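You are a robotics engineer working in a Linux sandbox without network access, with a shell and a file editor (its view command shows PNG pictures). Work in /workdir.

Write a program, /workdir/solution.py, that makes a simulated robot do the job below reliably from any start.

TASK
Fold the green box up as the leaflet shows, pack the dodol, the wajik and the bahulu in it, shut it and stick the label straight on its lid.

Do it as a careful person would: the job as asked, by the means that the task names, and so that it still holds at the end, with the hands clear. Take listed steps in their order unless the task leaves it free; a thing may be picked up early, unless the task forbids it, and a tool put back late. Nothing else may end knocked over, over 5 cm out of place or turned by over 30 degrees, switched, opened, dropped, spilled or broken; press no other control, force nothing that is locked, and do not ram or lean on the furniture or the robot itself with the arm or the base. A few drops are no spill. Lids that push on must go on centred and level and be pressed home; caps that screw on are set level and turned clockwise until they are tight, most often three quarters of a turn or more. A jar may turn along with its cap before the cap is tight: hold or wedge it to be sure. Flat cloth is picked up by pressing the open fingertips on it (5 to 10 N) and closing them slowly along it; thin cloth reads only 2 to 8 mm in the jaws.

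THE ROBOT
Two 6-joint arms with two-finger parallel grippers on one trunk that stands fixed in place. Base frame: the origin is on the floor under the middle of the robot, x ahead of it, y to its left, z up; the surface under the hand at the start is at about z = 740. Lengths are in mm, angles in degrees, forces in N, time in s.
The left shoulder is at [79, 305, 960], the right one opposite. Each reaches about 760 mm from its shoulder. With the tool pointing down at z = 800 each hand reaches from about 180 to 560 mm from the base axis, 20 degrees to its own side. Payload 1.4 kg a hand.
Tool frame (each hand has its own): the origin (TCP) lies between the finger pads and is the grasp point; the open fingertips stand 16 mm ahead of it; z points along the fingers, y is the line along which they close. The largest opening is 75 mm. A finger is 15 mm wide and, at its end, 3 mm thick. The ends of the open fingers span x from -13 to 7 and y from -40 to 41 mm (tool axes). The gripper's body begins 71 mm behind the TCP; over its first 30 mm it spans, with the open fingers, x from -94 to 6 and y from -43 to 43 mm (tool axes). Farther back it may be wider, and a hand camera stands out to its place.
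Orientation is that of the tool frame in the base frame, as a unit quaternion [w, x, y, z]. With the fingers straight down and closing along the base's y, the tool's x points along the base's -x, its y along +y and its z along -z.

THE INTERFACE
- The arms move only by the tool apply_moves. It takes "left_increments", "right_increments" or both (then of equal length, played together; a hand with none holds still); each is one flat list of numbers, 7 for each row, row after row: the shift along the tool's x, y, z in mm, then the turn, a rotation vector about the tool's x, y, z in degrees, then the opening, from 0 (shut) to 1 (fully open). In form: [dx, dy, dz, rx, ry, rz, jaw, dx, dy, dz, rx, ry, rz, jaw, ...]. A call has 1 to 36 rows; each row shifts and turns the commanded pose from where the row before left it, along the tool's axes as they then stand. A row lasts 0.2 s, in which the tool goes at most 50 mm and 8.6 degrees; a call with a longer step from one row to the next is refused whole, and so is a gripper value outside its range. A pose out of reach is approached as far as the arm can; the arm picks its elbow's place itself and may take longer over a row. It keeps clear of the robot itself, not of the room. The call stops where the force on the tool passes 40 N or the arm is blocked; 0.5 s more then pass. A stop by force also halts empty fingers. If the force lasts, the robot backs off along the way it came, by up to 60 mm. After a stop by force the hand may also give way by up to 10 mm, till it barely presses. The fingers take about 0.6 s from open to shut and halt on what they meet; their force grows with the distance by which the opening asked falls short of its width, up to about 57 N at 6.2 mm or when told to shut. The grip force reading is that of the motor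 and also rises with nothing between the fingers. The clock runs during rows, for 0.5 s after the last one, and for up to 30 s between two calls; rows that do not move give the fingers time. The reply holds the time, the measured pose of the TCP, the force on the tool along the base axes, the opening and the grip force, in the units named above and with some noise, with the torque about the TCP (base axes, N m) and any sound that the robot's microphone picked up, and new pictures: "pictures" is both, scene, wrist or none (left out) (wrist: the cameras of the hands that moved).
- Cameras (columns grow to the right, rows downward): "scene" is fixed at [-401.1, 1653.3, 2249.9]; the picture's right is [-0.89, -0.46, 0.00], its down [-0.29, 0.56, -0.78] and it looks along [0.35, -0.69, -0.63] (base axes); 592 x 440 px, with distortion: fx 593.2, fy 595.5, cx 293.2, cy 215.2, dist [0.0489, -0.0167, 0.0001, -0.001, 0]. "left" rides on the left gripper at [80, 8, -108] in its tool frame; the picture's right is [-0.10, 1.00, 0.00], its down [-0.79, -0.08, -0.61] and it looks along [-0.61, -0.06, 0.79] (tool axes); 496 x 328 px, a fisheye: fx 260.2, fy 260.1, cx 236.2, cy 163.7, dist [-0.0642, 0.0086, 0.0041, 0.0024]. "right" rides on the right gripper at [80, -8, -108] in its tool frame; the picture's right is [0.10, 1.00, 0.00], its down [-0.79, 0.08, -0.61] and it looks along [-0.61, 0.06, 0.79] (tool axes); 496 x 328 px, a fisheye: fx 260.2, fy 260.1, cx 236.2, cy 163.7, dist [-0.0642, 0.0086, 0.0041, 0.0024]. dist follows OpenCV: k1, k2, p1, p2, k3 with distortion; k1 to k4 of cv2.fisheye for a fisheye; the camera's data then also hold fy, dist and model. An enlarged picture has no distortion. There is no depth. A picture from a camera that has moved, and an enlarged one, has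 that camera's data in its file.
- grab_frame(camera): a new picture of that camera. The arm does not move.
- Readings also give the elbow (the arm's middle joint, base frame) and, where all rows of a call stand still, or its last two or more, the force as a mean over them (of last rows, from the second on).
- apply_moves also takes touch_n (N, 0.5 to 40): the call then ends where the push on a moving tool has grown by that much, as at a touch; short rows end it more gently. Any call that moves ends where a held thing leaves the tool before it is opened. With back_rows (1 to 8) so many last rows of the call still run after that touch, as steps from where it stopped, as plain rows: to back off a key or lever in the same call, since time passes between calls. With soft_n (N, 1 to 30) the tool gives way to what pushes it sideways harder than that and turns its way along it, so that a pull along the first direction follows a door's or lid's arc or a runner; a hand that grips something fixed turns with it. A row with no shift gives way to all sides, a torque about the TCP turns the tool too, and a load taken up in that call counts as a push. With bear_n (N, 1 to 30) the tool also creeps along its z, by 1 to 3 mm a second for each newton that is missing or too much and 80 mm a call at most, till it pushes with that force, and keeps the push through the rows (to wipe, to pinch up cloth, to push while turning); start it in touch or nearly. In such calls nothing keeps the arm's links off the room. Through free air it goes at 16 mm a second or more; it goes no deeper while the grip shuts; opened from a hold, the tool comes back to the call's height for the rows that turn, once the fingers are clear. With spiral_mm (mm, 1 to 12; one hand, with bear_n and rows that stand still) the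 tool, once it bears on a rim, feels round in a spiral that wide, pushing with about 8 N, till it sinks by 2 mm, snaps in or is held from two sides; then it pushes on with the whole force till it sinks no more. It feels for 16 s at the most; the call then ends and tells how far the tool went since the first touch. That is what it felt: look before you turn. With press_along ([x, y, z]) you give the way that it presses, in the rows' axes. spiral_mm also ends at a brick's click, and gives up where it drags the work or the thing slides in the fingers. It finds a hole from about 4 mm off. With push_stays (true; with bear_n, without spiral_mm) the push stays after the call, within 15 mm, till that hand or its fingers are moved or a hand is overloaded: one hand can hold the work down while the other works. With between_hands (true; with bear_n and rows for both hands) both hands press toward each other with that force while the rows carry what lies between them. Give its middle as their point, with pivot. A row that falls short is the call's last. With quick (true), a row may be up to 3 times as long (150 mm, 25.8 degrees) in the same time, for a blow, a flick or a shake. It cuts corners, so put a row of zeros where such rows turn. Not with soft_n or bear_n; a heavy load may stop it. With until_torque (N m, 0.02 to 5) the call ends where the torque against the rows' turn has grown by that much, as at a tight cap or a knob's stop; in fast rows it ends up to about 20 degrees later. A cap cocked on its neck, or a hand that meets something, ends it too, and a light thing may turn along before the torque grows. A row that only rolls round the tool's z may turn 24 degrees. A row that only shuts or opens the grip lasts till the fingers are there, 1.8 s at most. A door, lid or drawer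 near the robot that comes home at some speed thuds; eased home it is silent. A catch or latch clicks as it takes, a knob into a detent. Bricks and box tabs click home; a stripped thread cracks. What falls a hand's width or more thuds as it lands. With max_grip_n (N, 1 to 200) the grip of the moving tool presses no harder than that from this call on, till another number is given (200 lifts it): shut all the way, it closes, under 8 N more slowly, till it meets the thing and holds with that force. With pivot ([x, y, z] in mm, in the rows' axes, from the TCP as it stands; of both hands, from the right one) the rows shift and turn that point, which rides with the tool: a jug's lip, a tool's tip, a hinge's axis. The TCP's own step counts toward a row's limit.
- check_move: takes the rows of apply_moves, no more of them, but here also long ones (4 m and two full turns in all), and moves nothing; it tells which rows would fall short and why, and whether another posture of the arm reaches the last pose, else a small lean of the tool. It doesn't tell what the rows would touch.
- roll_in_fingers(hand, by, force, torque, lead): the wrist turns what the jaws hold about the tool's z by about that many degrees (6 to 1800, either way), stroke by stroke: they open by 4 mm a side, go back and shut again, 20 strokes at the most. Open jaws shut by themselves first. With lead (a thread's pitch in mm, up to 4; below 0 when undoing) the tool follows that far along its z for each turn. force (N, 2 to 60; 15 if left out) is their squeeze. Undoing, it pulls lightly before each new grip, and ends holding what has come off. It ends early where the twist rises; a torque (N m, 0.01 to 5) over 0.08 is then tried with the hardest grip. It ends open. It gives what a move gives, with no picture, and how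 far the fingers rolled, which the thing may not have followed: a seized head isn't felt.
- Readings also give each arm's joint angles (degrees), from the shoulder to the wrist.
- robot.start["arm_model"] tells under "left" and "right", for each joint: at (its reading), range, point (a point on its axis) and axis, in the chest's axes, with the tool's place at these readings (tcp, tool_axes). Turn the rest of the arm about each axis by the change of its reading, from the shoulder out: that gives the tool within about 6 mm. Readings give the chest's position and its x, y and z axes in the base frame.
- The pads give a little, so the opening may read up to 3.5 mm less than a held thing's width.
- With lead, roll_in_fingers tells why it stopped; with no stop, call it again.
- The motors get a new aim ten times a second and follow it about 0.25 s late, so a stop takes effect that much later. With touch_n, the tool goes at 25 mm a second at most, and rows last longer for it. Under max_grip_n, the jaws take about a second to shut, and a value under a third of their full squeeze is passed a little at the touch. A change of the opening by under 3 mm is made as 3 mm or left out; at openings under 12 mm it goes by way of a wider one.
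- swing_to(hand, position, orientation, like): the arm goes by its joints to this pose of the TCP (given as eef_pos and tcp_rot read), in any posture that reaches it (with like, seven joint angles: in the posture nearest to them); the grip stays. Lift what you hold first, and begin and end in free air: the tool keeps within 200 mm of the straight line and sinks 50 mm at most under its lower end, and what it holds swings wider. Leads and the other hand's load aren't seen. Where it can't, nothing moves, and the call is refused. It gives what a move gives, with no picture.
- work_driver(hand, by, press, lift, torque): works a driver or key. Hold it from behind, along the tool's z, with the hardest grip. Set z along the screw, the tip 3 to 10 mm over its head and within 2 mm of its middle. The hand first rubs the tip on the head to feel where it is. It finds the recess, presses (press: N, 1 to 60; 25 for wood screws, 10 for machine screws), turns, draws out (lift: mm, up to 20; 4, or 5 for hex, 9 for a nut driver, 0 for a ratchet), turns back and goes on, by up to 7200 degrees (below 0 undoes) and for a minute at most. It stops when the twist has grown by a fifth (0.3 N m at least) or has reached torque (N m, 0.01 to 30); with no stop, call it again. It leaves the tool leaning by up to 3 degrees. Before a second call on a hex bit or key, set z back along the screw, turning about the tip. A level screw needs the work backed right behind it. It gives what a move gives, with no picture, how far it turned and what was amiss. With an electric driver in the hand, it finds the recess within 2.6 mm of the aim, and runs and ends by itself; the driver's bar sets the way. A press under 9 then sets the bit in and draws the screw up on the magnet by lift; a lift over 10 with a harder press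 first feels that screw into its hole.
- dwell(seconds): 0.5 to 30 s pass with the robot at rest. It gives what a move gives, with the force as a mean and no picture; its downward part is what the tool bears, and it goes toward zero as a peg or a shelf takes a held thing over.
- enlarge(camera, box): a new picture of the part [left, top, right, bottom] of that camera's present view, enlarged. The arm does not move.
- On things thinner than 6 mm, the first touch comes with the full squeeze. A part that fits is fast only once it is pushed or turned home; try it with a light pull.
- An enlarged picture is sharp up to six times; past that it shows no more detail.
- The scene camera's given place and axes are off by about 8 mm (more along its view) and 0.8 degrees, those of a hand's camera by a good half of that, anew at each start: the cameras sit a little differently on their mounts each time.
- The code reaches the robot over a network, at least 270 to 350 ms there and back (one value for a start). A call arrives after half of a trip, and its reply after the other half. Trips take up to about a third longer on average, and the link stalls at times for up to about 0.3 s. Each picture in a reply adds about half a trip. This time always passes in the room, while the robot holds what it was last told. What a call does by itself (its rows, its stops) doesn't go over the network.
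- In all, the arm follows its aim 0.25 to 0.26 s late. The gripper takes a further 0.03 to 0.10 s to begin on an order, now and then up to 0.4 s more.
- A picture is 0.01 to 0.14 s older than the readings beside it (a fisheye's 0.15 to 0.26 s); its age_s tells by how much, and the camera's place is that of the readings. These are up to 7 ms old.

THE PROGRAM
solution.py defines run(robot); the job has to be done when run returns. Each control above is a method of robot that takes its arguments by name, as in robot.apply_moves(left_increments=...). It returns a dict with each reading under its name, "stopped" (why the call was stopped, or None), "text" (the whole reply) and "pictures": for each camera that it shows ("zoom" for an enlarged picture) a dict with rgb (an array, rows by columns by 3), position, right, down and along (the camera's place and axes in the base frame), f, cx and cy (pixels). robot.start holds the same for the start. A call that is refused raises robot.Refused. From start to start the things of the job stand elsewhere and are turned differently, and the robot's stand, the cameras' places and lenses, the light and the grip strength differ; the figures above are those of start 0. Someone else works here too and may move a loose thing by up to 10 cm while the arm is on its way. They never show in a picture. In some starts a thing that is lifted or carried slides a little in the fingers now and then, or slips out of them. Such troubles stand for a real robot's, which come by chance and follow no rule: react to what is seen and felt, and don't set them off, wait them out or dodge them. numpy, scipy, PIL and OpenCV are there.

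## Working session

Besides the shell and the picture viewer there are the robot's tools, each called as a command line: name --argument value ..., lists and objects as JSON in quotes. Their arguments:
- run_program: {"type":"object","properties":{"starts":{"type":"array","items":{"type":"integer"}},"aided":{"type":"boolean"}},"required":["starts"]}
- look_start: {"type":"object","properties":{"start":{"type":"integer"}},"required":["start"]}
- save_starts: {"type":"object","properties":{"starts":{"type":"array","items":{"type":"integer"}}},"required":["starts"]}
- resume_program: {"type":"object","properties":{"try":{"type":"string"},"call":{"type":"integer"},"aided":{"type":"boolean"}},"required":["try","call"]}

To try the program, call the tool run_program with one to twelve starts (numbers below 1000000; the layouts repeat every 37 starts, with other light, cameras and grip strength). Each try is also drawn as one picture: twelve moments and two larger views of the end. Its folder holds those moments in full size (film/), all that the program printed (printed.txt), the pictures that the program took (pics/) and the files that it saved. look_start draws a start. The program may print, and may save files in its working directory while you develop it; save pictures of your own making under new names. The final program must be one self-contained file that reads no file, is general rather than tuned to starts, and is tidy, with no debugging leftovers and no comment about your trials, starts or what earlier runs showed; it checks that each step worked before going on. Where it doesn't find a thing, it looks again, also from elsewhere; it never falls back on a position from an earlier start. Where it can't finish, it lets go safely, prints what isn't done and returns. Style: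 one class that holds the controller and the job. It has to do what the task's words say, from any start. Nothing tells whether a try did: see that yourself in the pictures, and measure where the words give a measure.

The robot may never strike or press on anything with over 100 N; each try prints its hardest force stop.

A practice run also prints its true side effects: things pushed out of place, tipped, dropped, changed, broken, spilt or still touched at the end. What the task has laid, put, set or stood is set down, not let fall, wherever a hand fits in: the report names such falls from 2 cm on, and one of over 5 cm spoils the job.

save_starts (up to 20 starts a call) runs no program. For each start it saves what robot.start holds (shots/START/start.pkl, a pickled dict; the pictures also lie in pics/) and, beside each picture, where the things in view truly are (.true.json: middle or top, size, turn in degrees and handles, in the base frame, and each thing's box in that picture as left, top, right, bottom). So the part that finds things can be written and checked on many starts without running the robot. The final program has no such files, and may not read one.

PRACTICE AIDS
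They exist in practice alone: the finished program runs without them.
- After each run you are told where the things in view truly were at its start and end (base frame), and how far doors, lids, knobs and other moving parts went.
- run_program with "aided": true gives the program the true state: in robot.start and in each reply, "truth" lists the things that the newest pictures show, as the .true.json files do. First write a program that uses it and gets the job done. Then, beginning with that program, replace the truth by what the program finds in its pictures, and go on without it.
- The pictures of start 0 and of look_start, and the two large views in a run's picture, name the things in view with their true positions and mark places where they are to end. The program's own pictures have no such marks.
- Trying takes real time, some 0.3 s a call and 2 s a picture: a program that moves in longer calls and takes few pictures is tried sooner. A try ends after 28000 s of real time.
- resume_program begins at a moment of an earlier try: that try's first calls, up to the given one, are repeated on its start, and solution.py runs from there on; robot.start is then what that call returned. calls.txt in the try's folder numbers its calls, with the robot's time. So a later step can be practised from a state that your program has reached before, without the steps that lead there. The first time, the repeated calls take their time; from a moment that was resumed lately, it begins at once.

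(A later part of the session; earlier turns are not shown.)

```bash
cd /workdir && cat > shl.sh <<'EOF'
#!/bin/bash
# shl.sh start n : the shutting part of a log, compact
awk '/=== (shut|press the lid|fold the tuck)/{f=1} /=== (slide|lay|peel|press the label)/{f=0} f' runs/$1/out.txt | grep -v '^steps\|  look\|ANCHOR' | sed -E 's/ +/ /g; s/ (lbe|lfe|rbe|rfe|low|row|liw|riw|lwt|rwt)=[-0-9.]+//g; s/ (llw|rlw)=(8[7-9]|9[0-4])\.[0-9]//g; s/ (fw|bw)=(89|90|91)\.[0-9]//g; s/\[ /[/g; s/ t=[0-9.]+//; s/ F\[[^]]*\]//; s/,74[12],/,/; s/STOPPED stopped in//; s/the held thing left the tool.*/held/' | cut -c1-150 | head -${2:-40}
EOF
chmod +x shl.sh; for n in 39 52 42; do echo "-- $n"; ./shl.sh 044_start$n 48 | awk '/=== shut/{f=1} f'; done
```

```text
-- 39
=== shut the lid by left cost -20 along [4.7 -2.1 -8.6] box [406.9 -119.1 -44.4] 
[722] near | l tip[-42.6 36.7 191.3] err[-0.5 0.9 -3.8] w75.0 g0 B410,-112,-43,0 l=9.2 tf=48.3
[725] over | l tip[-41. 5.6 134. ] err[0.8 2.7 1.7] w59.1 g1 B410,-112,-43,0 l=25.0 tf=97.8
[728] down | l tip[-38.2 -18.3 80.3] err[3.4 -6.3 2.9] w32.9 g4 B413,-111,-43,0 l=70.1 tf=128.2
[732] home | l tip[-39. -31.8 78.3] err[2.6 14.9 5.6] w75.0 g1 B416,-104,-44,0 l=77.6 tf=100.0
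[734] leave | l tip[-42.1 -42.2 139.3] err[-0.2 4.7 -3.4] w74.8 g0 B416,-105,-44,0 l=77.5 tf=100.0
[736] away | l tip[-42.6 35.7 237. ] err[-0.4 -0. -1.1] w74.8 g0 B416,-105,-44,0 l=77.5 tf=100.0
=== press the lid home by right cost -33 along [-0. 0. -10.] box [403.3 -109.3 -45.1] 
[743] near | r tip[-0.6 -32. 84. ] err[-2.9 3.5 2.7] w0.0 g41 B416,-105,-44,0 l=77.6 tf=100.0
[747] press | r tip[-47.5 -33.2 80.3] err[5.1 2.5 -0. ] w0.0 g42 B413,-110,-44,0 l=81.5 tf=97.2
[748] leave | r tip[-49. -31.3 138.8] err[3.7 4.2 2.4] w0.0 g41 B413,-110,-44,0 l=81.5 tf=97.2
=== press the lid home by right cost -33 along [0. 0. -10.] box [405.2 -107.9 -45.5] 
[753] near | r tip[4.3 -36. 81.7] err[-1.3 3.7 -0.2] w0.0 g38 B413,-110,-44,0 l=81.5 tf=97.2
[757] press | r tip[-49.7 -37.8 81.6] err[-0.3 2.1 0.3] w0.0 g37 B410,-108,-45,0 l=81.4 tf=97.3
[758] leave | r tip[-49.2 -36.3 138.2] err[-0.3 3.5 0.9] w0.0 g38 B410,-108,-45,0 l=81.4 tf=97.3
[766] near | r tip[258.4 -164.6 88.8] err[-1.5 5. -3.9] w43.9 g0 B410,-108,-45,0 l=81.4 tf=97.3
[769] on | r tip[275.4 -162.4 71.2] err[-2. 3.7 -3.8] w43.9 g0 B410,-108,-45,0 l=81.4 tf=97.3
[773] pinch | r tip[275.5 -163.8 80.7] err[-1.1 2.6 5. ] w0.2 g54 B410,-108,-45,0 l=81.4 tf=97.3
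[774] off | r tip[247.6 -166.2 160.7] err[-0.3 5.7 0.7] w0.2 g54 B410,-108,-45,0 l=81.4 tf=97.3
-- 52
=== shut the lid by right cost -21 along [-4.7 -2.1 -8.6] box [505.7 -8.9 -146.9] 
[685] near | r tip[19.7 28.9 192.2] err[-0.6 -0.4 -2.8] w74.8 g0 B508,-19,-148,0 l=14.2 tf=50.0
[688] over | r tip[18.6 2.6 132.7] err[-1.7 0.3 3.4] w61.2 g1 B508,-19,-148,0 l=24.7 tf=95.7
[692] down | r tip[15.1 -17.6 83. ] err[-5.2 -8.3 7.6] w35.2 g4 B511,-19,-148,0 l=66.5 tf=128.4
[696] home | r tip[17.5 -29.5 78.1] err[-2.8 15.5 7. ] w75.0 g0 B512,-30,-147,0 l=77.6 tf=100.0
[698] leave | r tip[20.4 -39.2 137. ] err[0. 6. -4.1] w75.0 g0 B512,-29,-147,0 l=77.5 tf=100.1
[700] away | r tip[20. 30. 236.5] err[-0.4 0.8 -1.4] w75.0 g0 B512,-29,-147,0 l=77.5 tf=100.1
=== press the lid home by left cost -25 along [-1.7 1.7 -9.7] box [501.1 -21.4 -146.7] 
[707] near | l tip[-3.3 -37.8 85.4] err[-0.1 -0.2 4.1] w0.0 g43 B512,-30,-147,0 l=77.6 tf=100.1
[711] press | l tip[-57.7 -37.8 81.7] err[0.5 -0.1 1.4] w0.0 g43 B495,-39,-144,0 l=81.6 tf=97.2
[712] leave | l tip[-58.2 -39.2 132.3] err[0.1 -1.2 -4.1] w0.0 g43 B495,-39,-144,0 l=81.6 tf=97.2
 INSPECT True {'lid': (94, 82)}
[720] near | r tip[145.2 205.4 86.9] err[0.1 0.8 -2.9] w44.0 g0 B495,-39,-144,0 l=81.6 tf=97.2
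[723] on | r tip[133.8 221.2 72.5] err[0.4 0.1 -2.5] w44.0 g0 B495,-39,-144,0 l=81.6 tf=97.2
[727] pinch | r tip[131.2 225.3 90.6] err[-2.6 4.8 15. ] w0.2 g56 B495,-39,-144,0 l=81.6 tf=97.2
[728] off | r tip[163.2 215.8 159.7] err[0.5 0.9 -0.3] w0.2 g56 B495,-39,-144,0 l=81.6 tf=97.2
-- 42
=== shut the lid by right cost -20 along [-4.7 -2.1 -8.6] box [407. -51.1 178.6] 
[673] near | r tip[-6.5 53.7 201.1] err[-0.3 -0.6 0.1] w75.0 g0 B414,-50,179,0 tf=53.8
[674] over | r tip[-7.3 3.7 129.6] err[-0.8 3.2 1.9] w63.0 g1 B414,-50,179,0 l=21.1 tf=104.6
[678] down | r tip[-9.3 -11.7 87.5] err[-2.7 0.1 13.8] w37.5 g3 B415,-42,179,0 l=50.7 tf=142.4
[682] home | r tip[-8.7 -36.2 72.5] err[-1.9 10.6 2. ] w75.0 g0 B415,-41,178,0 l=82.1 tf=96.8
[684] press | r tip[-8.7 -38.5 65.4] err[-1.9 8.4 -5. ] w75.0 g0 B415,-41,178,0 l=91.3 tf=88.6
[687] leave | r tip[-9. -41.8 139.8] err[-2.3 4.4 -0.6] w75.0 g0 B415,-41,178,0 l=91.3 tf=88.3
[689] away | r tip[-3.6 55.8 243.1] err[2.6 1.1 -0.9] w75.0 g0 B415,-41,178,0 l=91.3
[698] near | r tip[90.6 258.2 96. ] err[2.9 -0.4 -1.6] w44.0 g0 B415,-41,178,0 l=91.3
[701] on | r tip[80. 258.9 73.8] err[2.8 -0.2 -1.2] w44.0 g0 B415,-41,178,0 l=91.3
[705] pinch | r tip[64.7 258.4 90.7] err[-12.9 -0.7 14.8] w0.3 g52 B415,-41,178,0 l=91.3
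[706] off | r tip[108.1 255.1 162.5] err[1. -2.7 2.5] w0.3 g52 B415,-41,178,0 l=91.3
```

```bash
cd /workdir && for n in 59 74 60 44 50; do echo "-- $n"; ./shl.sh 044_start$n 100 | awk '/=== shut/{f=1;k++} f&&k<3' | grep -v 'near\|away'; done
```

```text
-- 59
=== shut the lid by left cost -16 along [4.7 -2.1 -8.6] box [401.6 -55.4 -59.2] 
[607] over | l tip[-38.7 13.3 137.3] err[3.5 8.8 6.7] w58.3 g0 B405,-49,-58,0 l=16.4 tf=107.8
[611] down | l tip[-35.5 -1.2 92.8] err[6.7 8.6 17. ] w34.9 g3 B398,-54,-56,0 l=38.3 tf=145.4
  row 3 (left hand): held
[616] home | l tip[-32.6 -13.7 96.9] err[9.7 30.5 25.2] w75.1 g0 B391,-59,-56,0 l=18.1 tf=99.1
[618] leave | l tip[-43.6 -37.8 141.4] err[-1.2 6.4 -0.3] w75.1 g0 B379,-61,-54,0 l=20.2 tf=86.4
=== shut the lid by left cost -21 along [4.7 -2.1 -8.6] box [375.3 -66.5 -56.2] 
[630] over | l tip[6.3 1.7 129.9] err[-0.3 -0.2 1.6] w62.1 g0 B379,-60,-54,0 l=25.8 tf=100.4
[634] down | l tip[9.3 -12.9 82.4] err[2.5 -3.6 7.9] w31.1 g2 B378,-64,-54,0 l=64.5 tf=143.1
[638] home | l tip[12.4 -32.7 72.7] err[5.4 12.7 2.9] w74.7 g1 B381,-63,-54,0 l=82.4 tf=96.6
[640] press | l tip[8.8 -33.5 65. ] err[1.8 11.9 -4.8] w74.7 g1 B379,-62,-54,0 l=91.4 tf=91.3
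[643] leave | l tip[5.5 -40.7 137.1] err[-1.4 5.1 -2.7] w74.5 g0 B378,-62,-54,0 l=91.3 tf=88.4
[658] on | r tip[306.7 2.3 74.2] err[-4. 0.4 -0.8] w43.9 g0 B378,-62,-54,0 l=91.3 tf=88.4
[662] pinch | r tip[311.3 2.1 87.2] err[1.4 0.4 11.5] w0.2 g60 B378,-62,-54,0 l=91.3 tf=88.4
[663] off | r tip[280.3 -6.1 157.7] err[-1.5 0.5 -2.3] w0.2 g60 B378,-62,-54,0 l=91.3 tf=88.4
-- 74
=== shut the lid by left cost -22 along [4.7 -2.1 -8.6] box [377.2 116. -57.8] 
[621] over | l tip[8.1 8.5 129.5] err[1.3 5.8 0.4] w58.1 g0 B384,118,-58,0 l=18.4 tf=110.7
[625] down | l tip[10.2 -12.3 77.4] err[3.4 -1.4 3.1] w36.1 g4 B381,115,-57,0 l=64.8 tf=140.7
[629] home | l tip[14.1 -30.4 74.3] err[7.4 10.9 4.3] w75.0 g0 B381,115,-56,0 l=78.6 tf=99.2
[631] leave | l tip[4.3 -40.4 138.3] err[-2.3 1.3 -1.7] w74.9 g0 B379,114,-56,0 l=44.3 tf=82.4
=== shut the lid by left cost -27 along [0. -0.9 -10. ] box [372.8 109.7 -55.8] 
[642] over | l tip[-2.2 -18.4 100.8] err[0.7 -1.1 -1. ] w64.0 g0 B379,114,-56,0 l=49.2 tf=97.1
[646] down | l tip[-3.7 -12.8 72.8] err[-0.7 -3.7 1.1] w28.7 g3 B385,119,-56,0 l=75.0 tf=138.0
[650] home | l tip[-1.8 -42.3 63.1] err[1.3 6. -2.9] w75.0 g0 B381,116,-56,0 l=90.7 tf=89.0
[652] press | l tip[-1.3 -41.7 61.9] err[1.8 6.6 -4.1] w75.0 g0 B381,116,-56,0 l=91.3 tf=88.3
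[655] leave | l tip[-3.8 -49. 134.4] err[-0.9 -0.9 -1.6] w75.0 g0 B381,116,-56,0 l=91.3 tf=88.3
[670] on | r tip[258.2 -215.3 72.3] err[0.2 -0.9 -2.7] w43.9 g0 B381,116,-56,0
[674] pinch | r tip[260.5 -202.2 89.2] err[2.5 12.7 13.3] w0.3 g56 B381,116,-56,0
[675] off | r tip[255.6 -245.2 158.7] err[0.7 -0.9 -1.3] w0.3 g57 B381,116,-56,0
-- 60
=== shut the lid by right cost -14 along [-4.7 -2.1 -8.6] box [365.5 87.3 -117. ] 
[658] over | r tip[36.6 9.4 132.3] err[-3.7 5. 4.5] w59.2 g0 B374,79,-118,0 l=17.6 tf=108.6
[662] down | r tip[34.6 -0.8 88.1] err[-5.8 8.1 14.9] w35.4 g5 B362,86,-121,0 l=37.7 tf=145.0
  row 3 (right hand): held
[667] home | r tip[31.9 -15.9 99. ] err[-8.5 27.5 29.9] w74.8 g1 B352,91,-119,0 l=11.0 tf=92.7
[669] leave | r tip[42.5 -37.4 139.5] err[2.5 6.2 0.4] w74.8 g0 B344,91,-121,0 l=19.2 tf=85.9
=== shut the lid by right cost -17 along [-2.4 -2.3 -9.4] box [337.9 99.8 -120.1] 
[681] over | r tip[42.6 0.6 121.1] err[0.3 1.2 -3.5] w62.9 g0 B344,91,-121,0 l=26.7 tf=105.8
[685] down | r tip[42.3 -13.7 79.7] err[-0.4 -3.7 8.4] w36.4 g3 B340,93,-122,0 l=63.7 tf=138.0
[689] home | r tip[40.2 -34.2 74.9] err[-2.7 13. 8.5] w75.1 g0 B343,91,-122,0 l=77.6 tf=99.9
[691] leave | r tip[45.5 -44.9 135.8] err[2.9 2.6 -0.6] w75.1 g0 B338,93,-124,0 l=45.4 tf=85.7
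-- 44
=== shut the lid by right cost -26 along [-4.7 -2.1 -8.6] box [388.9 -146.2 -113.5] 
[713] over | r tip[-9. 9.8 134.3] err[1.5 2. 3.5] w56.6 g0 B400,-146,-113,0 l=24.1 tf=102.9
[717] down | r tip[-12.9 -1.2 83.3] err[-2.6 5.6 7.4] w32.6 g2 B399,-144,-113,0 l=55.0 tf=149.4
[721] home | r tip[-17.6 -15.7 85. ] err[-7.3 26. 13.7] w74.9 g1 B397,-142,-114,0 l=50.0 tf=111.2
[723] leave | r tip[-6. -38.9 139.9] err[4.6 2.9 -1.4] w74.9 g0 B386,-141,-113,0 l=31.7 tf=86.2
=== shut the lid by right cost -24 along [-2.4 -2.3 -9.4] box [376.6 -140.9 -113.9] 
[734] over | r tip[-5.2 -8. 114.5] err[1.3 -0.5 -1.5] w64.0 g0 B385,-141,-113,0 l=35.7 tf=102.1
[738] down | r tip[-5.4 -8.1 75.7] err[1.3 0.8 1.6] w29.4 g4 B391,-142,-114,0 l=70.1 tf=144.8
[742] home | r tip[-9.4 -29.3 74.6] err[-2.8 17.5 5.8] w74.9 g0 B390,-141,-114,0 l=77.5 tf=99.9
[744] leave | r tip[-3.4 -43.8 138.2] err[3.1 2.8 -0.6] w74.9 g0 B387,-140,-114,0 l=45.0 tf=86.1
 INSPECT True {'place': array([-15. , -7.5, -0.2])}
-- 50
=== shut the lid by left cost -16 along [4.7 -2.1 -8.6] box [433.2 -63.6 -43. ] 
[621] over | l tip[-8.6 -6.4 132.9] err[1.5 -5.7 5.5] w60.8 g2 B434,-69,-44,0 l=32.8 tf=80.1
[625] down | l tip[-10.5 -19.5 66.8] err[-0.5 -8.1 -5.7] w37.6 g0 B455,-48,-47,0 l=83.2 tf=59.9
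[629] home | l tip[-9.3 -37.4 71.2] err[0.5 13.6 2.6] w74.9 g1 B460,-43,-48,0 l=86.0 tf=42.2
[631] press | l tip[-10. -38.1 68.4] err[-0.1 12.9 -0.2] w74.9 g1 B460,-43,-48,0 l=87.0 tf=27.7
[634] leave | l tip[-9.5 -44.8 135.1] err[0.5 6.2 -3.5] w74.9 g0 B460,-43,-47,0 l=54.2 tf=38.5
 INSPECT True {'back': (64, 91), 'lid': (81, 54), 'place': array([-16.5, -24.5, -1.3])}
=== press the lid home by right cost -33 along [0. 0. -10.] box [445.6 -62.4 -47.3] 
[654] press | r tip[-54.8 -43.9 81.9] err[0.2 -5.7 1.8] w0.0 g43 B482,-5,-49,0 l=57.7 tf=53.0
[655] leave | r tip[-54.2 -38.4 135.4] err[0.8 -0.2 -0.7] w0.0 g43 B482,-5,-49,0 l=54.2 tf=50.3
 INSPECT True {'lid': (91, 54), 'tuck': (31, 50)}
[680] on | r tip[298.6 -318.1 75. ] err[0.3 0.1 0. ] w44.1 g0 B482,-5,-49,0 l=54.2 tf=50.3
[682] pinch | r tip[298.6 -316.4 84.3] err[0.4 2.5 8.6] w0.4 g56 B482,-5,-49,0 l=54.2 tf=50.3
[683] off | r tip[294.5 -345.1 163.7] err[0.3 2.8 3.7] w0.4 g57 B482,-5,-49,0 l=54.2 tf=50.3
```

```bash
cd /workdir && cat src/01_const.py | sed -n 1,121p | grep -v '^$' | cut -c1-170 | head -100; cat > an40.py <<'EOF'
import pickle,glob,re,sys,numpy as np
sys.path.insert(0,'/workdir')
def rel(T,k):
    b=T['green box']; t=T.get(k)
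    if not t: return None
    a=np.radians(b['yaw']); d=np.array(t['centre'][:2])-b['centre'][:2]
    x,y=d@(np.cos(a),np.sin(a)),d@(-np.sin(a),np.cos(a)); w=(t['yaw']-b['yaw']+90)%180-90
    return f"{k[0]}({x:.0f},{y:.0f},{w:.0f}{',z%d'%(t['centre'][2]-752) if abs(t['centre'][2]-752)>1 else ''})" if abs(x)<100 and abs(y)<60 else None
for run in sorted(glob.glob('runs/'+sys.argv[1])):
    txt=open(run+'/out.txt').read(); out=[]
    for m in re.finditer(r'^steps (\d+) (\w+)',txt,re.M):
        k=int(m[1])
        if m[2] in('fold','label'): continue
        prev=re.findall(r'=== (\w+ \w+ ?\w*)',txt[:m.start()])[-1]
        f=glob.glob(f'{run}/ck{k}_call*.pkl')[0]; T=pickle.load(open(f,'rb'))[2]
        s=' '.join(filter(None,(rel(T,n) for n in('dodol','wajik','bahulu'))))
        if s and (not out or out[-1][1]!=s): out.append((prev.split()[0],s))
        if prev.startswith('bend'): break
    print(run[5:],' | '.join(a+' '+b for a,b in out))
EOF
python3 an40.py '04[024]_start*' 2>&1 | cut -c1-330
```

```text
# The blank, lying flat. Each panel: its parent, the way in which it extends from its crease,
# the crease's distance from the middle along that way, and its outline from crease end to crease end.
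HALF_CARD = 1.5
FLOOR_X, FLOOR_Y, WALL = 98.3, 54.1, 63.1
EAR = [(95, 57), (143, 58), (147, 62), (147, 100), (122, 114), (95, 115.2)]
MIDDLE_PANELS = {
    "front": ("floor", -Y, 54.1, [(-97, -54.1), (-97, -117.3), (-11, -117.3), (-7.5, -109.5), (0, -106.5),
                                  (7.5, -109.5), (11, -117.3), (97, -117.3), (97, -54.1)]),
    "back": ("floor", Y, 54.1, [(97, 54.1), (97, 117.2), (-97, 117.2), (-97, 54.1)]),
    "lid": ("back", Y, 117.2, [(88, 117.2), (88, 221.8), (-88, 221.8), (-88, 117.2)]),
    "tuck": ("lid", Y, 221.8, [(83.5, 221.8), (83.5, 262), (81, 271), (75, 277), (67, 280), (-67, 280),
                               (-75, 277), (-81, 271), (-83.5, 262), (-83.5, 221.8)]),
}
SIDE_PANELS = {
    "front ear": ("front", 95, [(x, -y) for x, y in EAR[::-1]]),
    "back ear": ("back", 95, EAR),
    "outer": ("floor", 98.3, [(98.3, -55.5), (161.3, -55.5), (161.3, 55.5), (98.3, 55.5)]),
    "top": ("outer", 161.3, [(161.3, -53.5), (168.1, -53.5), (168.1, 53.5), (161.3, 53.5)]),
    "inner": ("top", 168.1, [(168.1, -51.5), (232, -49), (232, 49), (168.1, 51.5)]),
    "wing": ("lid", 87, [(87, 118), (100, 123), (115, 132), (130, 146), (143.5, 165), (143.5, 197), (87, 216.8)]),
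}
SLOT = [(89, 17), (89, 39.5), (94, 39.5), (94, 17), (89, 17)]
# The sweets in the order of packing, with the hues of their wrappers (0 is red, 1 yellow), and the things' sizes.
SWEETS = {"dodol": (0.15, 0.55), "wajik": (0.55, 1.0), "bahulu": (-0.3, 0.15)}
SWEET, FEEDER, LABEL = np.array([46.0, 85, 18]), np.array([118.0, 120, 75]), np.array([60.0, 80])
# The left gripper's outline as its camera sees it when it is open, from the fingertips.
GRIPPER_OUTLINE = [
    [(6.5, -62, -75), (7.4, -61.1, -71.3), (7.4, -55.1, -56.6), (7.1, -47.6, -38), (6.7, -44.4, -28.9),
     (6, -40.2, -1.3), (6, -37.5, -1.3), (-7.3, -37.5, -1.6), (-37.1, -37.5, -44.1), (-48.4, -37.5, -60.8)],
    [(-36.4, 37.5, -47.6), (-8.8, 37.5, -3.4), (6, 37.5, -1.3), (6, 40.2, -1.3), (7.2, 44.4, -29.9),
     (7.6, 49.8, -44), (7.1, 59.8, -67), (6.4, 60.6, -80.6)],
    [(2.3, -17.9, -88.6), (2.3, -1, -88.6)],
    [(8.4, 3.1, -81.7), (8.5, 21, -81.7)],
]
PALM = np.array([8.4, 0, -81.7])
# For each joint: how far its motor and its gear give (degrees per N m), and its dead band from friction.
SOFTNESS = 1 / np.radians([80, 80, 80, 10, 10, 10])
GIVE = np.array([0.1, 0.03, 0.04, 0.25, 0.55, 0.4])
DEAD_BAND = np.array([0.22, 0.9, 0.62, 0.63, 0.48, 0.5])
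# How far the fingertips are told beyond what they press on at most, lest the robot take the arm for blocked.
USUAL_LAG, LONGEST_LAG, SHOVE_LAG = 108.0, 128.0, 190.0
# What is learnt about an arm: joint offsets, pose of its base, pose of its camera, give under load.
ARM_MEAN = np.r_[np.zeros(18), 0, 0, -0.1, 0.6, 0.9, 0]
ARM_SPREAD = np.r_[np.full(6, 3.0), 1, 1, 1, 15, 15, 8, 0.4, 0.4, 0.4, 4, 4, 6, 0.01, 0.2, 0.3, 0.5, 0.5, 0.5]
LOOK_NOISE = np.r_[np.full(3, 0.15), np.full(3, 0.7)]
PLATE = (np.array([-150, -600, 801]), np.array([151, 600, 864]))
# A crease: its stiffness (N mm per degree and mm of length), the share of a bend that stays, the bend
# that springs back whole, and the time in which that part sets too while the bend is held.
CREASE, SET_SHARE, YIELD, CREEP = 0.013, 0.6, 15.0, 10.0
# Flaps that are lifted off the table: their length, and where along the crease they can be taken.
FLAPS = {"front": (63.2, (-72, -45, 45, 72)), "lid": (104.6, (-60, 0, 60)), "tuck": (58.2, (-48, 0, 48)),
         **{f"{h} inner": (60.0, (0,)) for h in HANDS}, **{f"{h} wing": (56.5, (181 * SIDE[h],)) for h in HANDS}}
HOLD, PINCH_HOLD, LEVER_PRESS, PINCH_PRESS, SWEET_GRIP, TWIST = 15.0, 7.0, 19.0, 3.8, 4.0, 450.0
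FLAP_TIME, WALL_TIME, TUCK_TIME, WING_PEAK, LID_BOW, LID_PRESS = 14, 18, 24, 153, 30, 22.0
# Pressing a rolled wall home: where along it the palm bears, the steady force and the brief one, and the jaws' openings.
RIDGE_SPOT, RIDGE_PRESS, SHOVE, LOOSE, SNUG = -36.0, 27.0, 37.0, 14.5, 9.8
# Grips on a sweet: how far the hand leans along it, and how far from its middle it is taken.
GRIP_LEANS, GRIP_OFFSETS = (0, 14, -14, 24, -24, 31, -31, 42, -42, 55, -55), (0, 8, -8, 15, -15, 26, -26)
# How wide the fingers open between two sweets to make room for the third.
ROOM = 53.0
# How far from the label's middle the fingertips hold it and how far it follows them as they leave; the middle of the shut lid's top.
LABEL_GRIP, LABEL_DRAG, LID = 23.0, 3.0, np.array([0, 1.8, WALL + 2 * HALF_CARD])
class Snag(Exception):
    """A step that did not go as planned."""
def to(goal=None, **more):
    """A waypoint: goal (pose of the fingertips), force, at (where it acts), jaw, step, rows, angles (of the box)."""
    return dict(more, goal=goal)
def aimed(along, x):
    """The turn of a hand with its fingers along a way and its camera toward x."""
    along = unit(along)
    x = unit(x - along * dot(along, np.asarray(x, float))[..., None])
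    return np.stack(np.broadcast_arrays(x, np.cross(along, x), along), -1)
def placed(turn, place, at=(0, 0, 0)):
    """The pose with this turn that puts the hand's point `at` on a place."""
    return pose(turn, place) @ shift(-np.asarray(at, float))
def choices(*lists):
    """All the combinations of some values, as one array for each list."""
    return [v.ravel() for v in np.meshgrid(*(np.asarray(v) for v in lists), indexing="ij")]
def uprights(tilts=(14, 28)):
    """Turns of a hand that points more or less down, and their tilts."""
    tilt, way, roll = choices((0, *tilts), range(0, 360, 45), range(0, 360, 45))
    tilt, way, roll = (v[(tilt > 0) | (way == 0)] for v in (tilt, way, roll))
    return spin(np.c_[cos(way), sin(way), 0 * way], tilt) @ spin(Z, roll) @ spin(Y, 180), tilt
def drag(force):
    """The level part of a force on the box, less the friction that its downward part makes."""
    level = force * (1, 1, 0)
    return level * np.clip(1 + 0.3 * force[..., 2] / (norm(level) + 0.01), 0, 1)[..., None]
def block(place, size):
    return place, size * (-0.5, -0.5, 0), size * (0.5, 0.5, 1)
def box_distance(points, low, high):
    gap = np.maximum(low - points, points - high)
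    return norm(np.maximum(gap, 0)) + np.minimum(gap.max(-1), 0)
class Packer:
    """The controller of the two arms, and the job."""
040_start1 
040_start10 put d(-33,-4,-1) | put d(-33,-4,-1) w(36,2,-1) | make d(-54,-4,-3) w(58,3,2) | put d(-54,-4,-2) w(58,4,3) b(4,1,0) | slide d(-53,-4,-3) w(60,3,3) b(5,1,0) | bend d(-53,-4,-2) w(60,3,3) b(5,1,0)
040_start11 
040_start12 
040_start16 
040_start17 put d(-34,3,1) | put d(-34,4,0) w(37,2,2) | make d(-55,5,-2) w(55,2,4) | put d(-54,7,-3) w(55,3,4) b(-0,-4,-1) | slide d(-55,6,-2) w(55,3,4) b(-0,-4,0) | bend d(-55,7,-2) w(55,4,4) b(-0,-4,0)
040_start18 
040_start20 
040_start25 put d(-32,-5,0) | put d(-32,-5,0) w(36,1,0) | make d(-54,-5,0) w(57,2,2) | put d(-54,-5,0) w(60,3,3) b(3,-2,0) | slide d(-55,-4,0) w(60,3,3) b(4,-2,0) | bend d(-54,-4,0) w(61,1,2) b(4,-2,-1)
040_start26 put d(-34,4,0) | put d(-34,4,0) w(34,2,0) | make d(-53,6,-7) w(54,6,7) | make d(-55,6,-7) w(55,5,7) | make d(-56,6,-7) w(56,5,7) | put d(-56,6,-7) w(56,5,7) b(-0,-5,0) | slide d(-56,6,-6) w(56,6,8) b(-1,-5,1) | bend d(-56,6,-6) w(56,5,7) b(-0,-5,1)
040_start4 put d(-34,-3,-1)
040_start6 put d(-37,-2,0) | put d(-36,-2,-1) w(32,-3,-1) | make d(-56,-0,-2) w(54,-2,2) | put d(-56,-1,-2) w(55,-1,2) b(1,4,0) | bend d(-56,-0,-1) w(55,0,2) b(1,5,1)
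042_start14 put d(-33,-1,0) | put d(-33,-1,0) w(34,0,0) | make d(-55,2,-5) w(54,1,2) | put d(-55,2,-5) w(56,2,2) b(2,-1,-1) | slide d(-54,2,-5) w(58,1,2) b(3,-2,-1) | bend d(-55,0,-5) w(57,1,2) b(2,-3,-1)
042_start19 put d(-34,-1,-1) | put d(-34,-1,-1) w(37,2,0) | make d(-52,1,-3) w(57,6,6) | put d(-52,1,-3) w(57,6,5) b(-4,9,1) | slide d(-51,1,-4) w(59,5,4) b(-1,9,0) | bend d(-50,2,-4) w(59,5,4) b(-1,9,0)
042_start22 
042_start23 
042_start37 
042_start8 put d(-34,-2,-1) | put d(-34,-2,-1) w(34,3,0) | make d(-52,0,-6) w(56,7,9) | put d(-52,0,-6) w(56,7,9) b(-15,-3,-6,z11) | slide d(-50,1,-7) w(59,3,8) b(-11,-4,-7,z10) | bend d(-50,1,-6) w(59,4,9) b(-11,-4,-6,z10)
044_start39 put d(-39,-5,-2) | slide d(-39,-4,-2) | put d(-39,-4,-2) w(32,0,-1) | make d(-54,-3,-5) w(52,3,8) | make d(-55,-2,-6) w(53,4,8) | put d(-58,-3,-7) w(56,4,6) b(-1,-1,-1) | bend d(-58,-2,-7) w(56,5,6) b(-1,0,-2)
044_start40 put d(-35,-1,0)
044_start42 put d(-35,-5,-1) | put d(-35,-5,-1) w(32,-0,-1) | make d(-53,-4,-2) w(57,2,2) | make d(-57,-5,-1) w(57,3,3) | put d(-57,-5,-1) w(57,3,3) b(0,-2,0) | slide d(-58,-4,-2) w(57,3,2) b(-0,-1,-1) | bend d(-57,-4,-2) w(58,3,2) b(1,-1,-1)
044_start44 put d(-36,-1,0) | slide d(-37,-2,1) | put d(-37,-2,1) w(31,-5,-1) | make d(-52,1,-6) w(56,-2,8) | put d(-51,0,-6) w(62,-1,6) b(6,-7,-1) | bend d(-51,0,-6) w(62,-1,5) b(6,-7,-1)
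044_start46 
044_start50 put d(-36,-6,-1) | put d(-36,-5,-1) w(29,-5,0) | make d(-54,-3,-4) w(55,-2,6) | put d(-58,-3,-5) w(56,-1,6) b(-1,1,-1) | bend d(-57,-3,-5) w(57,-1,6) b(-1,1,0)
044_start52 put d(-35,-5,-2) | put d(-36,-6,-2) w(32,-2,-1) | make d(-53,-4,-6) w(56,1,5) | make d(-55,-3,-5) w(55,2,5) | put d(-56,-4,-6) w(57,1,5) b(0,-4,0) | bend d(-57,-5,-6) w(57,1,5) b(0,-4,0)
044_start58 
044_start59 put d(-36,-2,-2) | put d(-36,-2,-2) w(35,-4,-1) | make d(-56,-1,0) w(55,-4,1) | make d(-57,-2,0) w(55,-5,1) | put d(-57,-2,0) w(55,-5,1) b(-11,4,0,z8) | bend d(-57,-3,1) w(56,-5,1) b(-10,3,0,z8)
044_start60 put d(-37,1,-4) | put d(-37,1,-4) w(32,3,-1) | make d(-57,1,-5) w(53,4,6) | put d(-58,1,-6) w(54,4,6) b(-5,-8,0) | bend d(-58,2,-7) w(54,4,6) b(-5,-7,0)
044_start61 put d(-33,-2,0) | put d(-33,-2,0) w(30,-5,-1) | make d(-55,-0,-3) w(55,-6,-2) | make d(-58,-0,-3) w(54,-6,-2) | put d(-58,-0,-2) w(54,-6,-2) b(-12,0,-3) | slide d(-58,-0,-3) w(55,-6,-2) b(-11,-0,-3) | bend d(-58,-1,-2) w(55,-6,-2) b(-11,-1,-3)
044_start74 put d(-35,0,0) | put d(-35,0,0) w(35,2,-1) | make d(-55,3,-6) w(52,4,7) | put d(-57,3,-6) w(56,4,6) b(0,-2,2) | slide d(-56,3,-6) w(56,4,5) b(0,-2,1)
```

```bash
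cd /workdir && for r in runs/04[024]_start*; do n=${r#runs/}; s=$(awk '/=== shut/{f=1} /=== (slide|lay|peel|press the label)/{f=0} f' $r/out.txt | grep -E '^\[[0-9]+\] (near|over|down|home|press|leave)|=== shut|=== press' | sed -E 's/^=== shut.*/\n  S/; s/^=== press.*/\n  P/; s/^\[[0-9]+\] ([a-z]).* err\[ *[-0-9.]+ +[-0-9.]+ +([-0-9.]+) *\] F\[ *[-0-9.]+ +[-0-9.]+ +([-0-9.]+) *\].* l=([-0-9]+)\.?[0-9]*.* tf=([-0-9]+).*/\1:\4,\5(e\2)/; s/^\[.*//' | tr '\n' ' ' | sed 's/   */ /g; s/ S /\n   S /g; s/ P /\n   P /g'); [ -n "$s" ] && echo "$n $s" | head -5 | cut -c1-150; done
```

```text
040_start17 
   S o:10,115(e1.4) d:33,144(e5.3) h:14,85(e26.2) l:15,83(e-1.6)
   S n:11,75(e-0.5) o:21,115(e-1.4) d:32,146(e9.4) h:22,86(e21.9) l:15,86(e-2.)
   S n:14,86(e-5.9) o:22,102(e1.3) d:57,145(e4.2) h:67,93(e8.4) l:42,82(e-1.4)
   S n:42,82(e-3.9) o:45,92(e-2.3) d:75,133(e-3.8) h:91,88(e-1.8) p:91,88(e-2.9) l:91,88(e-1.8) n:91,88(e-1.1) 
040_start25 
   S S 
040_start26 
   S o:7,112(e7.2) d:31,145(e4.7) h:19,84(e20.6) l:13,84(e1.7)
   S n:9,77(e1.3) o:19,107(e1.2) d:38,147(e10.5) h:23,89(e20.5) l:18,86(e-2.2)
   S n:18,86(e-2.8) o:24,103(e0.7) d:56,146(e4.1) h:30,99(e19.6) l:23,86(e-0.2)
   S n:23,86(e-0.4) o:28,99(e-0.5) d:66,141(e0.5) h:79,79(e6.) p:85,55(e-0.1) l:53,69(e0.7) 
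042_start14 
   S n:0,55(e-2.4) o:24,106(e2.6) d:58,145(e9.3) h:80,98(e5.1) l:45,85(e-1.8)
   S n:45,85(e-2.4) o:51,100(e-1.9) d:74,131(e3.4) h:88,90(e1.6) p:91,88(e-2.9) l:91,88(e-3.1) n:91,88(e1.9) 
042_start19 
   S n:0,54(e-0.8) o:24,105(e3.7) d:64,139(e7.4) h:84,95(e1.9) p:91,88(e-6.) l:91,88(e-1.) n:91,88(e-1.6) 
042_start8 
   S o:20,105(e5.1) d:59,137(e9.5) h:80,97(e4.4) l:66,105(e-1.1)
   P n:79,99(e0.7) p:91,88(e-0.4) l:91,88(e-0.3) 
044_start39 
   S n:9,48(e-3.8) o:25,97(e1.7) d:70,128(e2.9) h:77,100(e5.6) l:77,100(e-3.4)
   P n:77,100(e2.7) p:81,97(e-0.) l:81,97(e2.4)
   P n:81,97(e-0.2) p:81,97(e0.3) l:81,97(e0.9) n:81,97(e-3.9) 
044_start42 
   S o:21,104(e1.9) d:50,142(e13.8) h:82,96(e2.) p:91,88(e-5.) l:91,88(e-0.6) 
044_start44 
   S n:10,56(e-0.3) o:24,102(e3.5) d:55,149(e7.4) h:50,111(e13.7) l:31,86(e-1.4)
   S n:31,86(e-3.) o:35,102(e-1.5) d:70,144(e1.6) h:77,99(e5.8) l:45,86(e-0.6)
   S n:45,86(e-3.2) o:46,91(e-1.2) d:77,114(e-3.9) h:77,99(e5.3) l:47,86(e-1.1)
   S n:47,86(e-2.7) o:49,96(e-1.6) d:77,120(e-4.1) h:77,99(e7.9) l:47,86(e-0.1)
044_start50 
   S n:10,40(e-1.8) o:32,80(e5.5) d:83,59(e-5.7) h:86,42(e2.6) p:87,27(e-0.2) l:54,38(e-3.5)
   P n:72,51(e0.8) p:57,53(e1.8) l:54,50(e-0.7) n:54,50(e-2.9) 
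044_start52 
   S n:14,50(e-2.8) o:24,95(e3.4) d:66,128(e7.6) h:77,100(e7.) l:77,100(e-4.1)
   P n:77,100(e4.1) p:81,97(e1.4) l:81,97(e-4.1) n:81,97(e-2.9) 
044_start59 
   S n:0,54(e0.) o:16,107(e6.7) d:38,145(e17.) h:18,99(e25.2) l:20,86(e-0.3)
   S n:20,86(e1.7) o:25,100(e1.6) d:64,143(e7.9) h:82,96(e2.9) p:91,91(e-4.8) l:91,88(e-2.7) n:91,88(e-1.1) 
044_start60 
   S n:1,54(e-3.6) o:17,108(e4.5) d:37,145(e14.9) h:11,92(e29.9) l:19,85(e0.4)
   S n:19,85(e2.4) o:26,105(e-3.5) d:63,138(e8.4) h:77,99(e8.5) l:45,85(e-0.6)
   S n:45,85(e-3.6) o:47,91(e-1.7) d:77,122(e-2.6) h:77,99(e8.3) l:47,85(e-0.6)
   S n:47,85(e-3.2) o:49,90(e-1.3) d:78,133(e-3.) h:77,99(e6.5) l:47,85(e0.8)
044_start74 
   S o:18,110(e0.4) d:64,140(e3.1) h:78,99(e4.3) l:44,82(e-1.7)
   S n:44,82(e-1.7) o:49,97(e-1.) d:75,138(e1.1) h:90,89(e-2.9) p:91,88(e-4.1) l:91,88(e-1.6) 
```

```bash
cd /workdir && for r in runs/04[024]_start*; do awk -v n=${r#runs/} '/=== make room/{k++; if(k==1){match($0,/by [a-z]+/); h=substr($0,RSTART+3,1); match($0,/along \[[^]]*\]/); a=substr($0,RSTART+6,RLENGTH-6); f=1}} f&&/\] spread/{match($0,/tip\[[^]]*\]/); t=substr($0,RSTART+3,RLENGTH-3); match($0,/ w[0-9.]+/); print n,h,a,t,substr($0,RSTART,RLENGTH); f=0}' $r/out.txt; done | sed 's/  */ /g'; for n in 044_start59 044_start61 042_start8; do echo "-- $n"; awk '/=== make room/{f=1} /=== (bend|slide)/{f=0} f' runs/$n/out.txt | grep -E 'thing|=== put|near|down|jaw' | tail -16 | sed -E 's/ +/ /g; s/ B[0-9].*//; s/ t=[0-9.]+//' | cut -c1-120; done
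```

```text
040_start10 l [ 0. 5.3 -8.5] [1. 8.7 8.8] w52.8
040_start17 r [ 0. 5.3 -8.5] [ 1.6 10.9 12.3] w52.9
040_start25 l [ 0. 5.3 -8.5] [ 0.8 10.8 10.1] w52.8
040_start26 l [ 0. 5.3 -8.5] [ 1.2 -1.7 8.7] w52.9
040_start6 l [ 0. 5.3 -8.5] [-1.1 8.4 9.8] w53.0
042_start14 r [ 0. 5.3 -8.5] [ 0.9 8.7 11.9] w52.8
042_start19 l [ 0. 5.3 -8.5] [1.7 7.3 9.3] w52.5
042_start8 l [ 0. 5.3 -8.5] [ 0.5 -2.8 7.7] w53.0
044_start39 l [ 0. 5.3 -8.5] [-0.9 -6.4 11.5] w52.9
044_start42 l [ 0. 5.3 -8.5] [-1.7 9.1 11.7] w52.6
044_start44 r [ 0. 5.3 -8.5] [ 4.1 -8.5 8.7] w53.1
044_start50 l [ 0. 5.3 -8.5] [-0.7 3.7 13.1] w52.8
044_start52 l [ 0. 5.3 -8.5] [0. 0.7 9.3] w52.8
044_start59 l [ 0. 5.3 -8.5] [-1.6 10.3 11. ] w52.9
044_start60 r [ 0. 5.3 -8.5] [-0. 8.4 9.2] w53.0
044_start61 l [ 0. 5.3 -8.5] [-0.8 10.1 9.7] w52.5
044_start74 l [ 0. 5.3 -8.5] [-1.5 -1. 8.8] w52.9
-- 044_start59
[502] near | l tip[-0.5 10.5 35.1] err[-0.7 0.2 0.5] F[ 0.3 -0.1 0.6] w0.0 g43
[503] down | l tip[-1.3 10.3 12.2] err[-1.7 -0.1 -0.5] F[-0.4 -0.1 1. ] w0.0 g43
[512] near | l tip[-15. 12.2 31.1] err[-2. 1.6 -2.3] F[1.6 1.1 0.8] w0.0 g47
[514] down | l tip[-12.8 9.4 10. ] err[ 0.1 -1.2 -1.4] F[0.6 0.3 0.5] w0.0 g45
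[527] near | l tip[-338.5 -18.1 29.3] err[-1.5 -1. -0.9] F[-0. 0.6 0.1] w68.0 g0
[529] down | l tip[-338. -19.7 4. ] err[-1. -2.5 -2.2] F[-0.5 0.2 0.9] w68.0 g0
[532] jaw | l tip[-335.2 -14.3 7.6] err[1.8 2.8 1.3] F[-0.7 -0.4 0.4] w50.2 g0
=== put the bahulu by left cost -25 along [ 0. 5.2 -8.6] box [355.3 -55. -81.9] 
[540] near | l tip[-12.7 8.6 50.4] err[ 0.1 0.4 -0.6] F[ 0.1 -0.3 0.6] w45.4 g6
[541] down | l tip[-13.6 11.5 28.1] err[-0.8 1.4 1.1] F[-0.2 -0.5 2.6] w45.4 g6
[543] jaw | l tip[-13.8 11.4 26.7] err[-1. 1.3 -0.3] F[ 0.5 -1.4 1.4] w53.3 g0
 thing label far 999 at [ 569.3 -339.1] -129 off [1.9 3.4] 0.3
 thing feeder far 999 at [ 600.3 -364.4] -129 off [ 2. -0.8] 0.3
 thing wajik far 0 at [ 391.5 -113.7] 9 off [ 7.6 31.9] -89.5
 thing dodol far 0 at [352.8 4.4] 98 off [-3.1 6.6] 0.4
 thing bahulu far 0 at [357.7 -44.7] 98 off [-0.2 -0.8] 0.7
-- 044_start61
[487] near | l tip[-2.1 9.1 33. ] err[-2.2 -0.4 -0.8] F[-0.8 -0.3 0.3] w0.0 g38
[490] down | l tip[-1.1 8.9 9. ] err[-1.3 -0.6 -2.8] F[-0.2 -0. 0.9] w0.0 g38
[499] near | l tip[-13.3 10.6 32.7] err[-0.3 -0.1 -1.2] F[-0.5 0. 1.7] w0.0 g38
[502] down | l tip[-12.5 9.5 10.8] err[ 0.4 -1.1 -1.1] F[ 0.8 -0.2 0.1] w0.0 g38
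[513] near | l tip[-276.5 82.3 29.1] err[-0.6 -0.5 -1.2] F[0.1 0.2 1.5] w68.0 g0
[516] down | l tip[-278.1 81.7 4. ] err[-2.1 -1.1 -2.2] F[-0.8 -0. 0.2] w68.0 g0
[519] jaw | l tip[-276.5 82.9 6.2] err[-0.5 0.1 -0.1] F[ 0.2 0. -0.4] w52.9 g0
=== put the bahulu by left cost -24 along [ 0. 5.2 -8.6] box [445.8 58.2 -67.6] 
[527] near | l tip[-16.3 2.2 48.6] err[-3.6 -3.6 -3.3] F[ 0.2 0.2 -0.8] w45.4 g7
[530] down | l tip[-14.1 6.5 26.2] err[-1.5 -1.2 -1.6] F[-1.3 -1.4 1.7] w45.4 g7
[532] jaw | l tip[-14.8 7.4 24.2] err[-2.2 -0.3 -3.6] F[ 1.2 -0.4 1. ] w53.3 g0
 thing label far 999 at [ 450.7 -274.5] -102 off [ 2.1 -1.4] 0.3
 thing feeder far 999 at [ 489.8 -282.8] -102 off [ 2.3 -4.6] 0.3
 thing wajik far 0 at [493.5 7. ] 23 off [ 8.9 30.1] -87.4
 thing dodol far 0 at [422.4 111.1] 109 off [-1.1 -1.3] -1.3
 thing bahulu far 0 at [439.4 67.2] 110 off [-0.1 -3. ] 0.1
-- 042_start8
[408] near | l tip[ 0.3 -2.6 31.5] err[ 0.1 -2.8 -2.1] F[-0.8 -0.5 0.7] w0.0 g38
[411] down | l tip[ 1. -2.3 8.4] err[ 0.7 -2.3 -3.2] F[-0.5 -0.2 1.2] w0.0 g38
[421] near | l tip[ -22.1 -189.1 28.2] err[ 0.1 -1.8 -3. ] F[-0.2 0.6 0.4] w68.0 g0
[423] down | l tip[ -22.4 -189.2 4.9] err[-0.2 -2. -2.3] F[-0.5 0. 0. ] w68.0 g0
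[426] jaw | l tip[ -22.4 -188.7 5.2] err[-0.2 -1.5 -2. ] F[ 1. -0.8 3.4] w45.4 g7
=== put the bahulu by left cost -18 along [ 0. 6.7 -7.4] box [ 448.5 51.2 -137.6] 
[432] near | l tip[-24.5 14.6 48.3] err[ 0.3 -1.9 -4. ] F[-0.2 -0.8 -0.4] w45.4 g7
[435] down | l tip[-23. 17.5 26.3] err[ 1.8 -0.9 -2. ] F[-0.1 -0.1 2.3] w45.4 g7
[437] jaw | l tip[-22. 17.3 25.1] err[ 2.7 -1. -3.2] F[ 1.8 -1.1 1.1] w53.4 g0
 thing label far 999 at [ 534.3 -315.8] -103 off [3.4 1.7] 0.1
 thing feeder far 999 at [ 573.2 -325.1] -103 off [ 3.1 -1.5] 0.1
 thing dodol far 0 at [486.3 88.8] 36 off [-2.8 -3.5] -0.3
 thing wajik far 0 at [409.2 8. ] 51 off [ 0.7 -2.3] -0.2
 thing bahulu far 0 at [458.9 61.3] 36 off [ 1.4 -1.4] -0.1
```

```bash
cd /workdir && cat src/25_things.py | sed -n 1,62p; grep -n "def seek(" -A52 src/25_things.py
```

```text
    # ---------------------------------------------------------------- seeing the other things

    def footprints(self, view, mask):
        """For each whole blob of a mask, the rectangle (pose, sides) on which it stands if it is as high as a sweet."""
        eye, whole = self.eye(view), cv2.erode(view.free, np.ones((5, 5), np.uint8), borderValue=0)
        for blob in cv2.findContours(mask, cv2.RETR_EXTERNAL, cv2.CHAIN_APPROX_NONE)[0]:
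            ways = rays(view.camera, blob[:, 0]) @ eye[:3, :3].T
            if len(blob) < 50 or ways[:, 2].max() > -0.12 or whole[blob[:, 0, 1], blob[:, 0, 0]].mean() < 0.95:
                continue
            area, cut = cv2.intersectConvexConvex(*(
                cv2.convexHull(np.float32(eye[:2, 3] + ways[:, :2] / ways[:, 2:] * (TABLE + z - eye[2, 3]))) for z in (0, SWEET[2])))
            if area > 500:
                middle, sides, yaw = cv2.minAreaRect(cut)
                yield planar(*middle, yaw + 90 * (sides[0] > sides[1])), np.sort(sides)

    def wrappers(self, view):
        """For each sweet, the pixels that have the colour of its wrapper."""
        red, green, blue = np.moveaxis(view.rgb / self.arms[view.hand].white, -1, 0)
        warm, hue = (red - blue > 0.26 * red + 0.02) & (red > green), (green - blue) / np.maximum(red - blue, 1e-3)
        return {name: warm & (hue > low) & (hue < high) for name, (low, high) in SWEETS.items()}

    def notice(self, view):
        """Notes the sweets that a view shows whole. Returns their poses."""
        found = {}
        for name, mask in self.wrappers(view).items():
            mask = cv2.morphologyEx(np.uint8(mask) * view.free, cv2.MORPH_OPEN, np.ones((2, 2), np.uint8))
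            options = []
            for place, sides in self.footprints(view, cv2.morphologyEx(mask, cv2.MORPH_CLOSE, np.ones((7, 7), np.uint8))):
                far = norm(place[:3, 3] - self.eye(view)[:3, 3])
                off = abs(sides - SWEET[:2]).max() / (4.2 + 0.012 * far + 15 * self.in_tray(place))
                if off < 1 and far < 700 and self.table_edge < place[0, 3] < self.table_edge + 620:
                    options.append((off, far, place))
            if options:
                _, far, found[name] = min(options, key=lambda option: option[0])
                old_far, old = self.things.get(name, (999, np.eye(4)))
                if far < max(old_far, 330) or norm(old[:3, 3] - found[name][:3, 3]) > 0.04 * far:
                    self.note(name, found[name], far)
        return found

    def spot_label(self, view, middle, reach, on_lid=False):
        """The pose of the light label within reach of a point: on the dark lid, or standing out from the dark feeder."""
        red, eye = view.rgb[..., 0] / np.percentile(view.rgb[..., 0], 90), self.eye(view)
        light = np.where(view.free & (on_lid | (view.green < 0.2 * view.light + 3)), red, np.nan)

        def shades(places, points):
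            frames = inv(eye) @ planar(*places.T, middle[2])
            return sample(light, project(view.camera, carry(frames, np.c_[points, 0 * points[:, 0]])))

        def share(hits, values):
            return hits.sum(1) / (hits.shape[1] - 0.5 * np.isnan(values).sum(1))

        def match(places):
            paper, ground = shades(places, np.transpose(choices((-21, 0, 21), (-5, 10, 22, 33)))), shades(places, dark)
            around = shades(places, beyond)
            hidden = (carry(inv(planar(*places.T)), eye[:3, 3])[:, :2] - (0, 44)) @ np.sign(np.fix((beyond - (0, 44)) / 70)).T > 50
            below = eye[0, 3] + (carry(planar(*places.T), np.c_[beyond, 0 * beyond[:, 0]])[..., 0] - eye[0, 3]) * (eye[2, 3] - TABLE) / (eye[2, 3] - middle[2])
            around = np.where(hidden | (below < max(self.table_edge, PLATE[1][0] + 25) + 10) | on_lid, np.nan, around)
            return share(paper > 0.6, paper) * share(ground < 0.55, ground) ** 2 * (1 - (around < 0.45).sum(1) / 6).clip(0)

        dark = np.transpose(choices((-46, -40, 40, 46), (2, 22, 44)))
        dark = np.vstack([dark, -dark] if on_lid else [dark, np.transpose(choices((-44, -15, 15, 44), (52, 70, 86)))])
138:    def seek(self, name):
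139-        """Looks at a sweet from close by. If it isn't there, looks in the box and all over the table."""
140-        spots = [(x, y) for y in (320, 120, 480, -100) for x in (self.table_edge + 130, self.table_edge + 340)]
141-        for attempt in range(24):
142-            if name in self.things and attempt % 3 < 2:
143-                place = self.things[name][1]
144-                view = self.view_of("left" if place[1, 3] > -60 else "right", place, SWEET, (210, 290))
145-            elif self.angles["left outer"] > 60 and attempt % 6 in (0, 2):
146-                view = self.view_inside()
147-            else:
148-                spots.append(spots.pop(0))
149-                view = self.view_of("left", planar(*spots[-1], 0), np.array([200, 200, 0]), (340, 430))
150-            if view and name in view.found and norm(self.eye(view)[:3, 3] - view.found[name][:3, 3]) < 380:
151-                return self.note(name, view.found[name], 300)
152-        raise Snag(f"the {name} can't be found")
153-
154-    def find_table_edge(self, views):
155-        """The x of the table's near edge: where most views show the plain top ending, on the way to the robot."""
156-        floor = carry(self.box, np.c_[self.panels["floor"].outline, np.zeros(4)])
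157-        xs, votes = np.arange(min(floor[:, 0].min(), 330) + 50, 90, -2), 0
158-        for view in views:
159-            eye = self.eye(view)
160-            past_plate = (xs + np.outer((PLATE[0][2] - TABLE, PLATE[1][2] - TABLE), eye[0, 3] - xs) / (eye[2, 3] - TABLE)).min(0)
161-            local = carry(inv(eye), np.stack(np.meshgrid(xs, np.arange(-400.0, 400, 8), [TABLE]), -1)[:, :, 0])
162-            pixels = project(view.camera, local).astype(np.float32)
163-            rgb, free = (cv2.remap(image, pixels[..., 0], pixels[..., 1], cv2.INTER_LINEAR)
164-                         for image in (view.rgb / self.arms[view.hand].white, view.free))
165-            free = (free > 0) & (unit(local)[..., 2] > 0.55) & (past_plate > PLATE[1][0] + 18)
166-            steps = norm(cv2.blur(rgb[:, 3:] - rgb[:, :-3], (1, 3)))
167-            plain = (free & (rgb.min(-1) > np.maximum(0.8 * rgb.max(-1), 0.4)))[:, :-3] & (steps < 0.07)
168-            run = np.lib.stride_tricks.sliding_window_view(plain[:, :-4], 10, 1).all(-1)
169-            coloured = rgb.min(-1) < 0.65 * rgb.max(-1) - 0.03
170-            votes = votes + (run & (steps[:, 12:-1] > 0.12) & (free & ~coloured)[:, 16:]).sum(0)
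171-        votes = np.convolve(votes, np.ones(5), "same")
172-        edge = xs[13 + votes.argmax()]
173-        return edge if votes.max() > 130 else min(edge, xs[0] - 50, PLATE[1][0] + 15)
```

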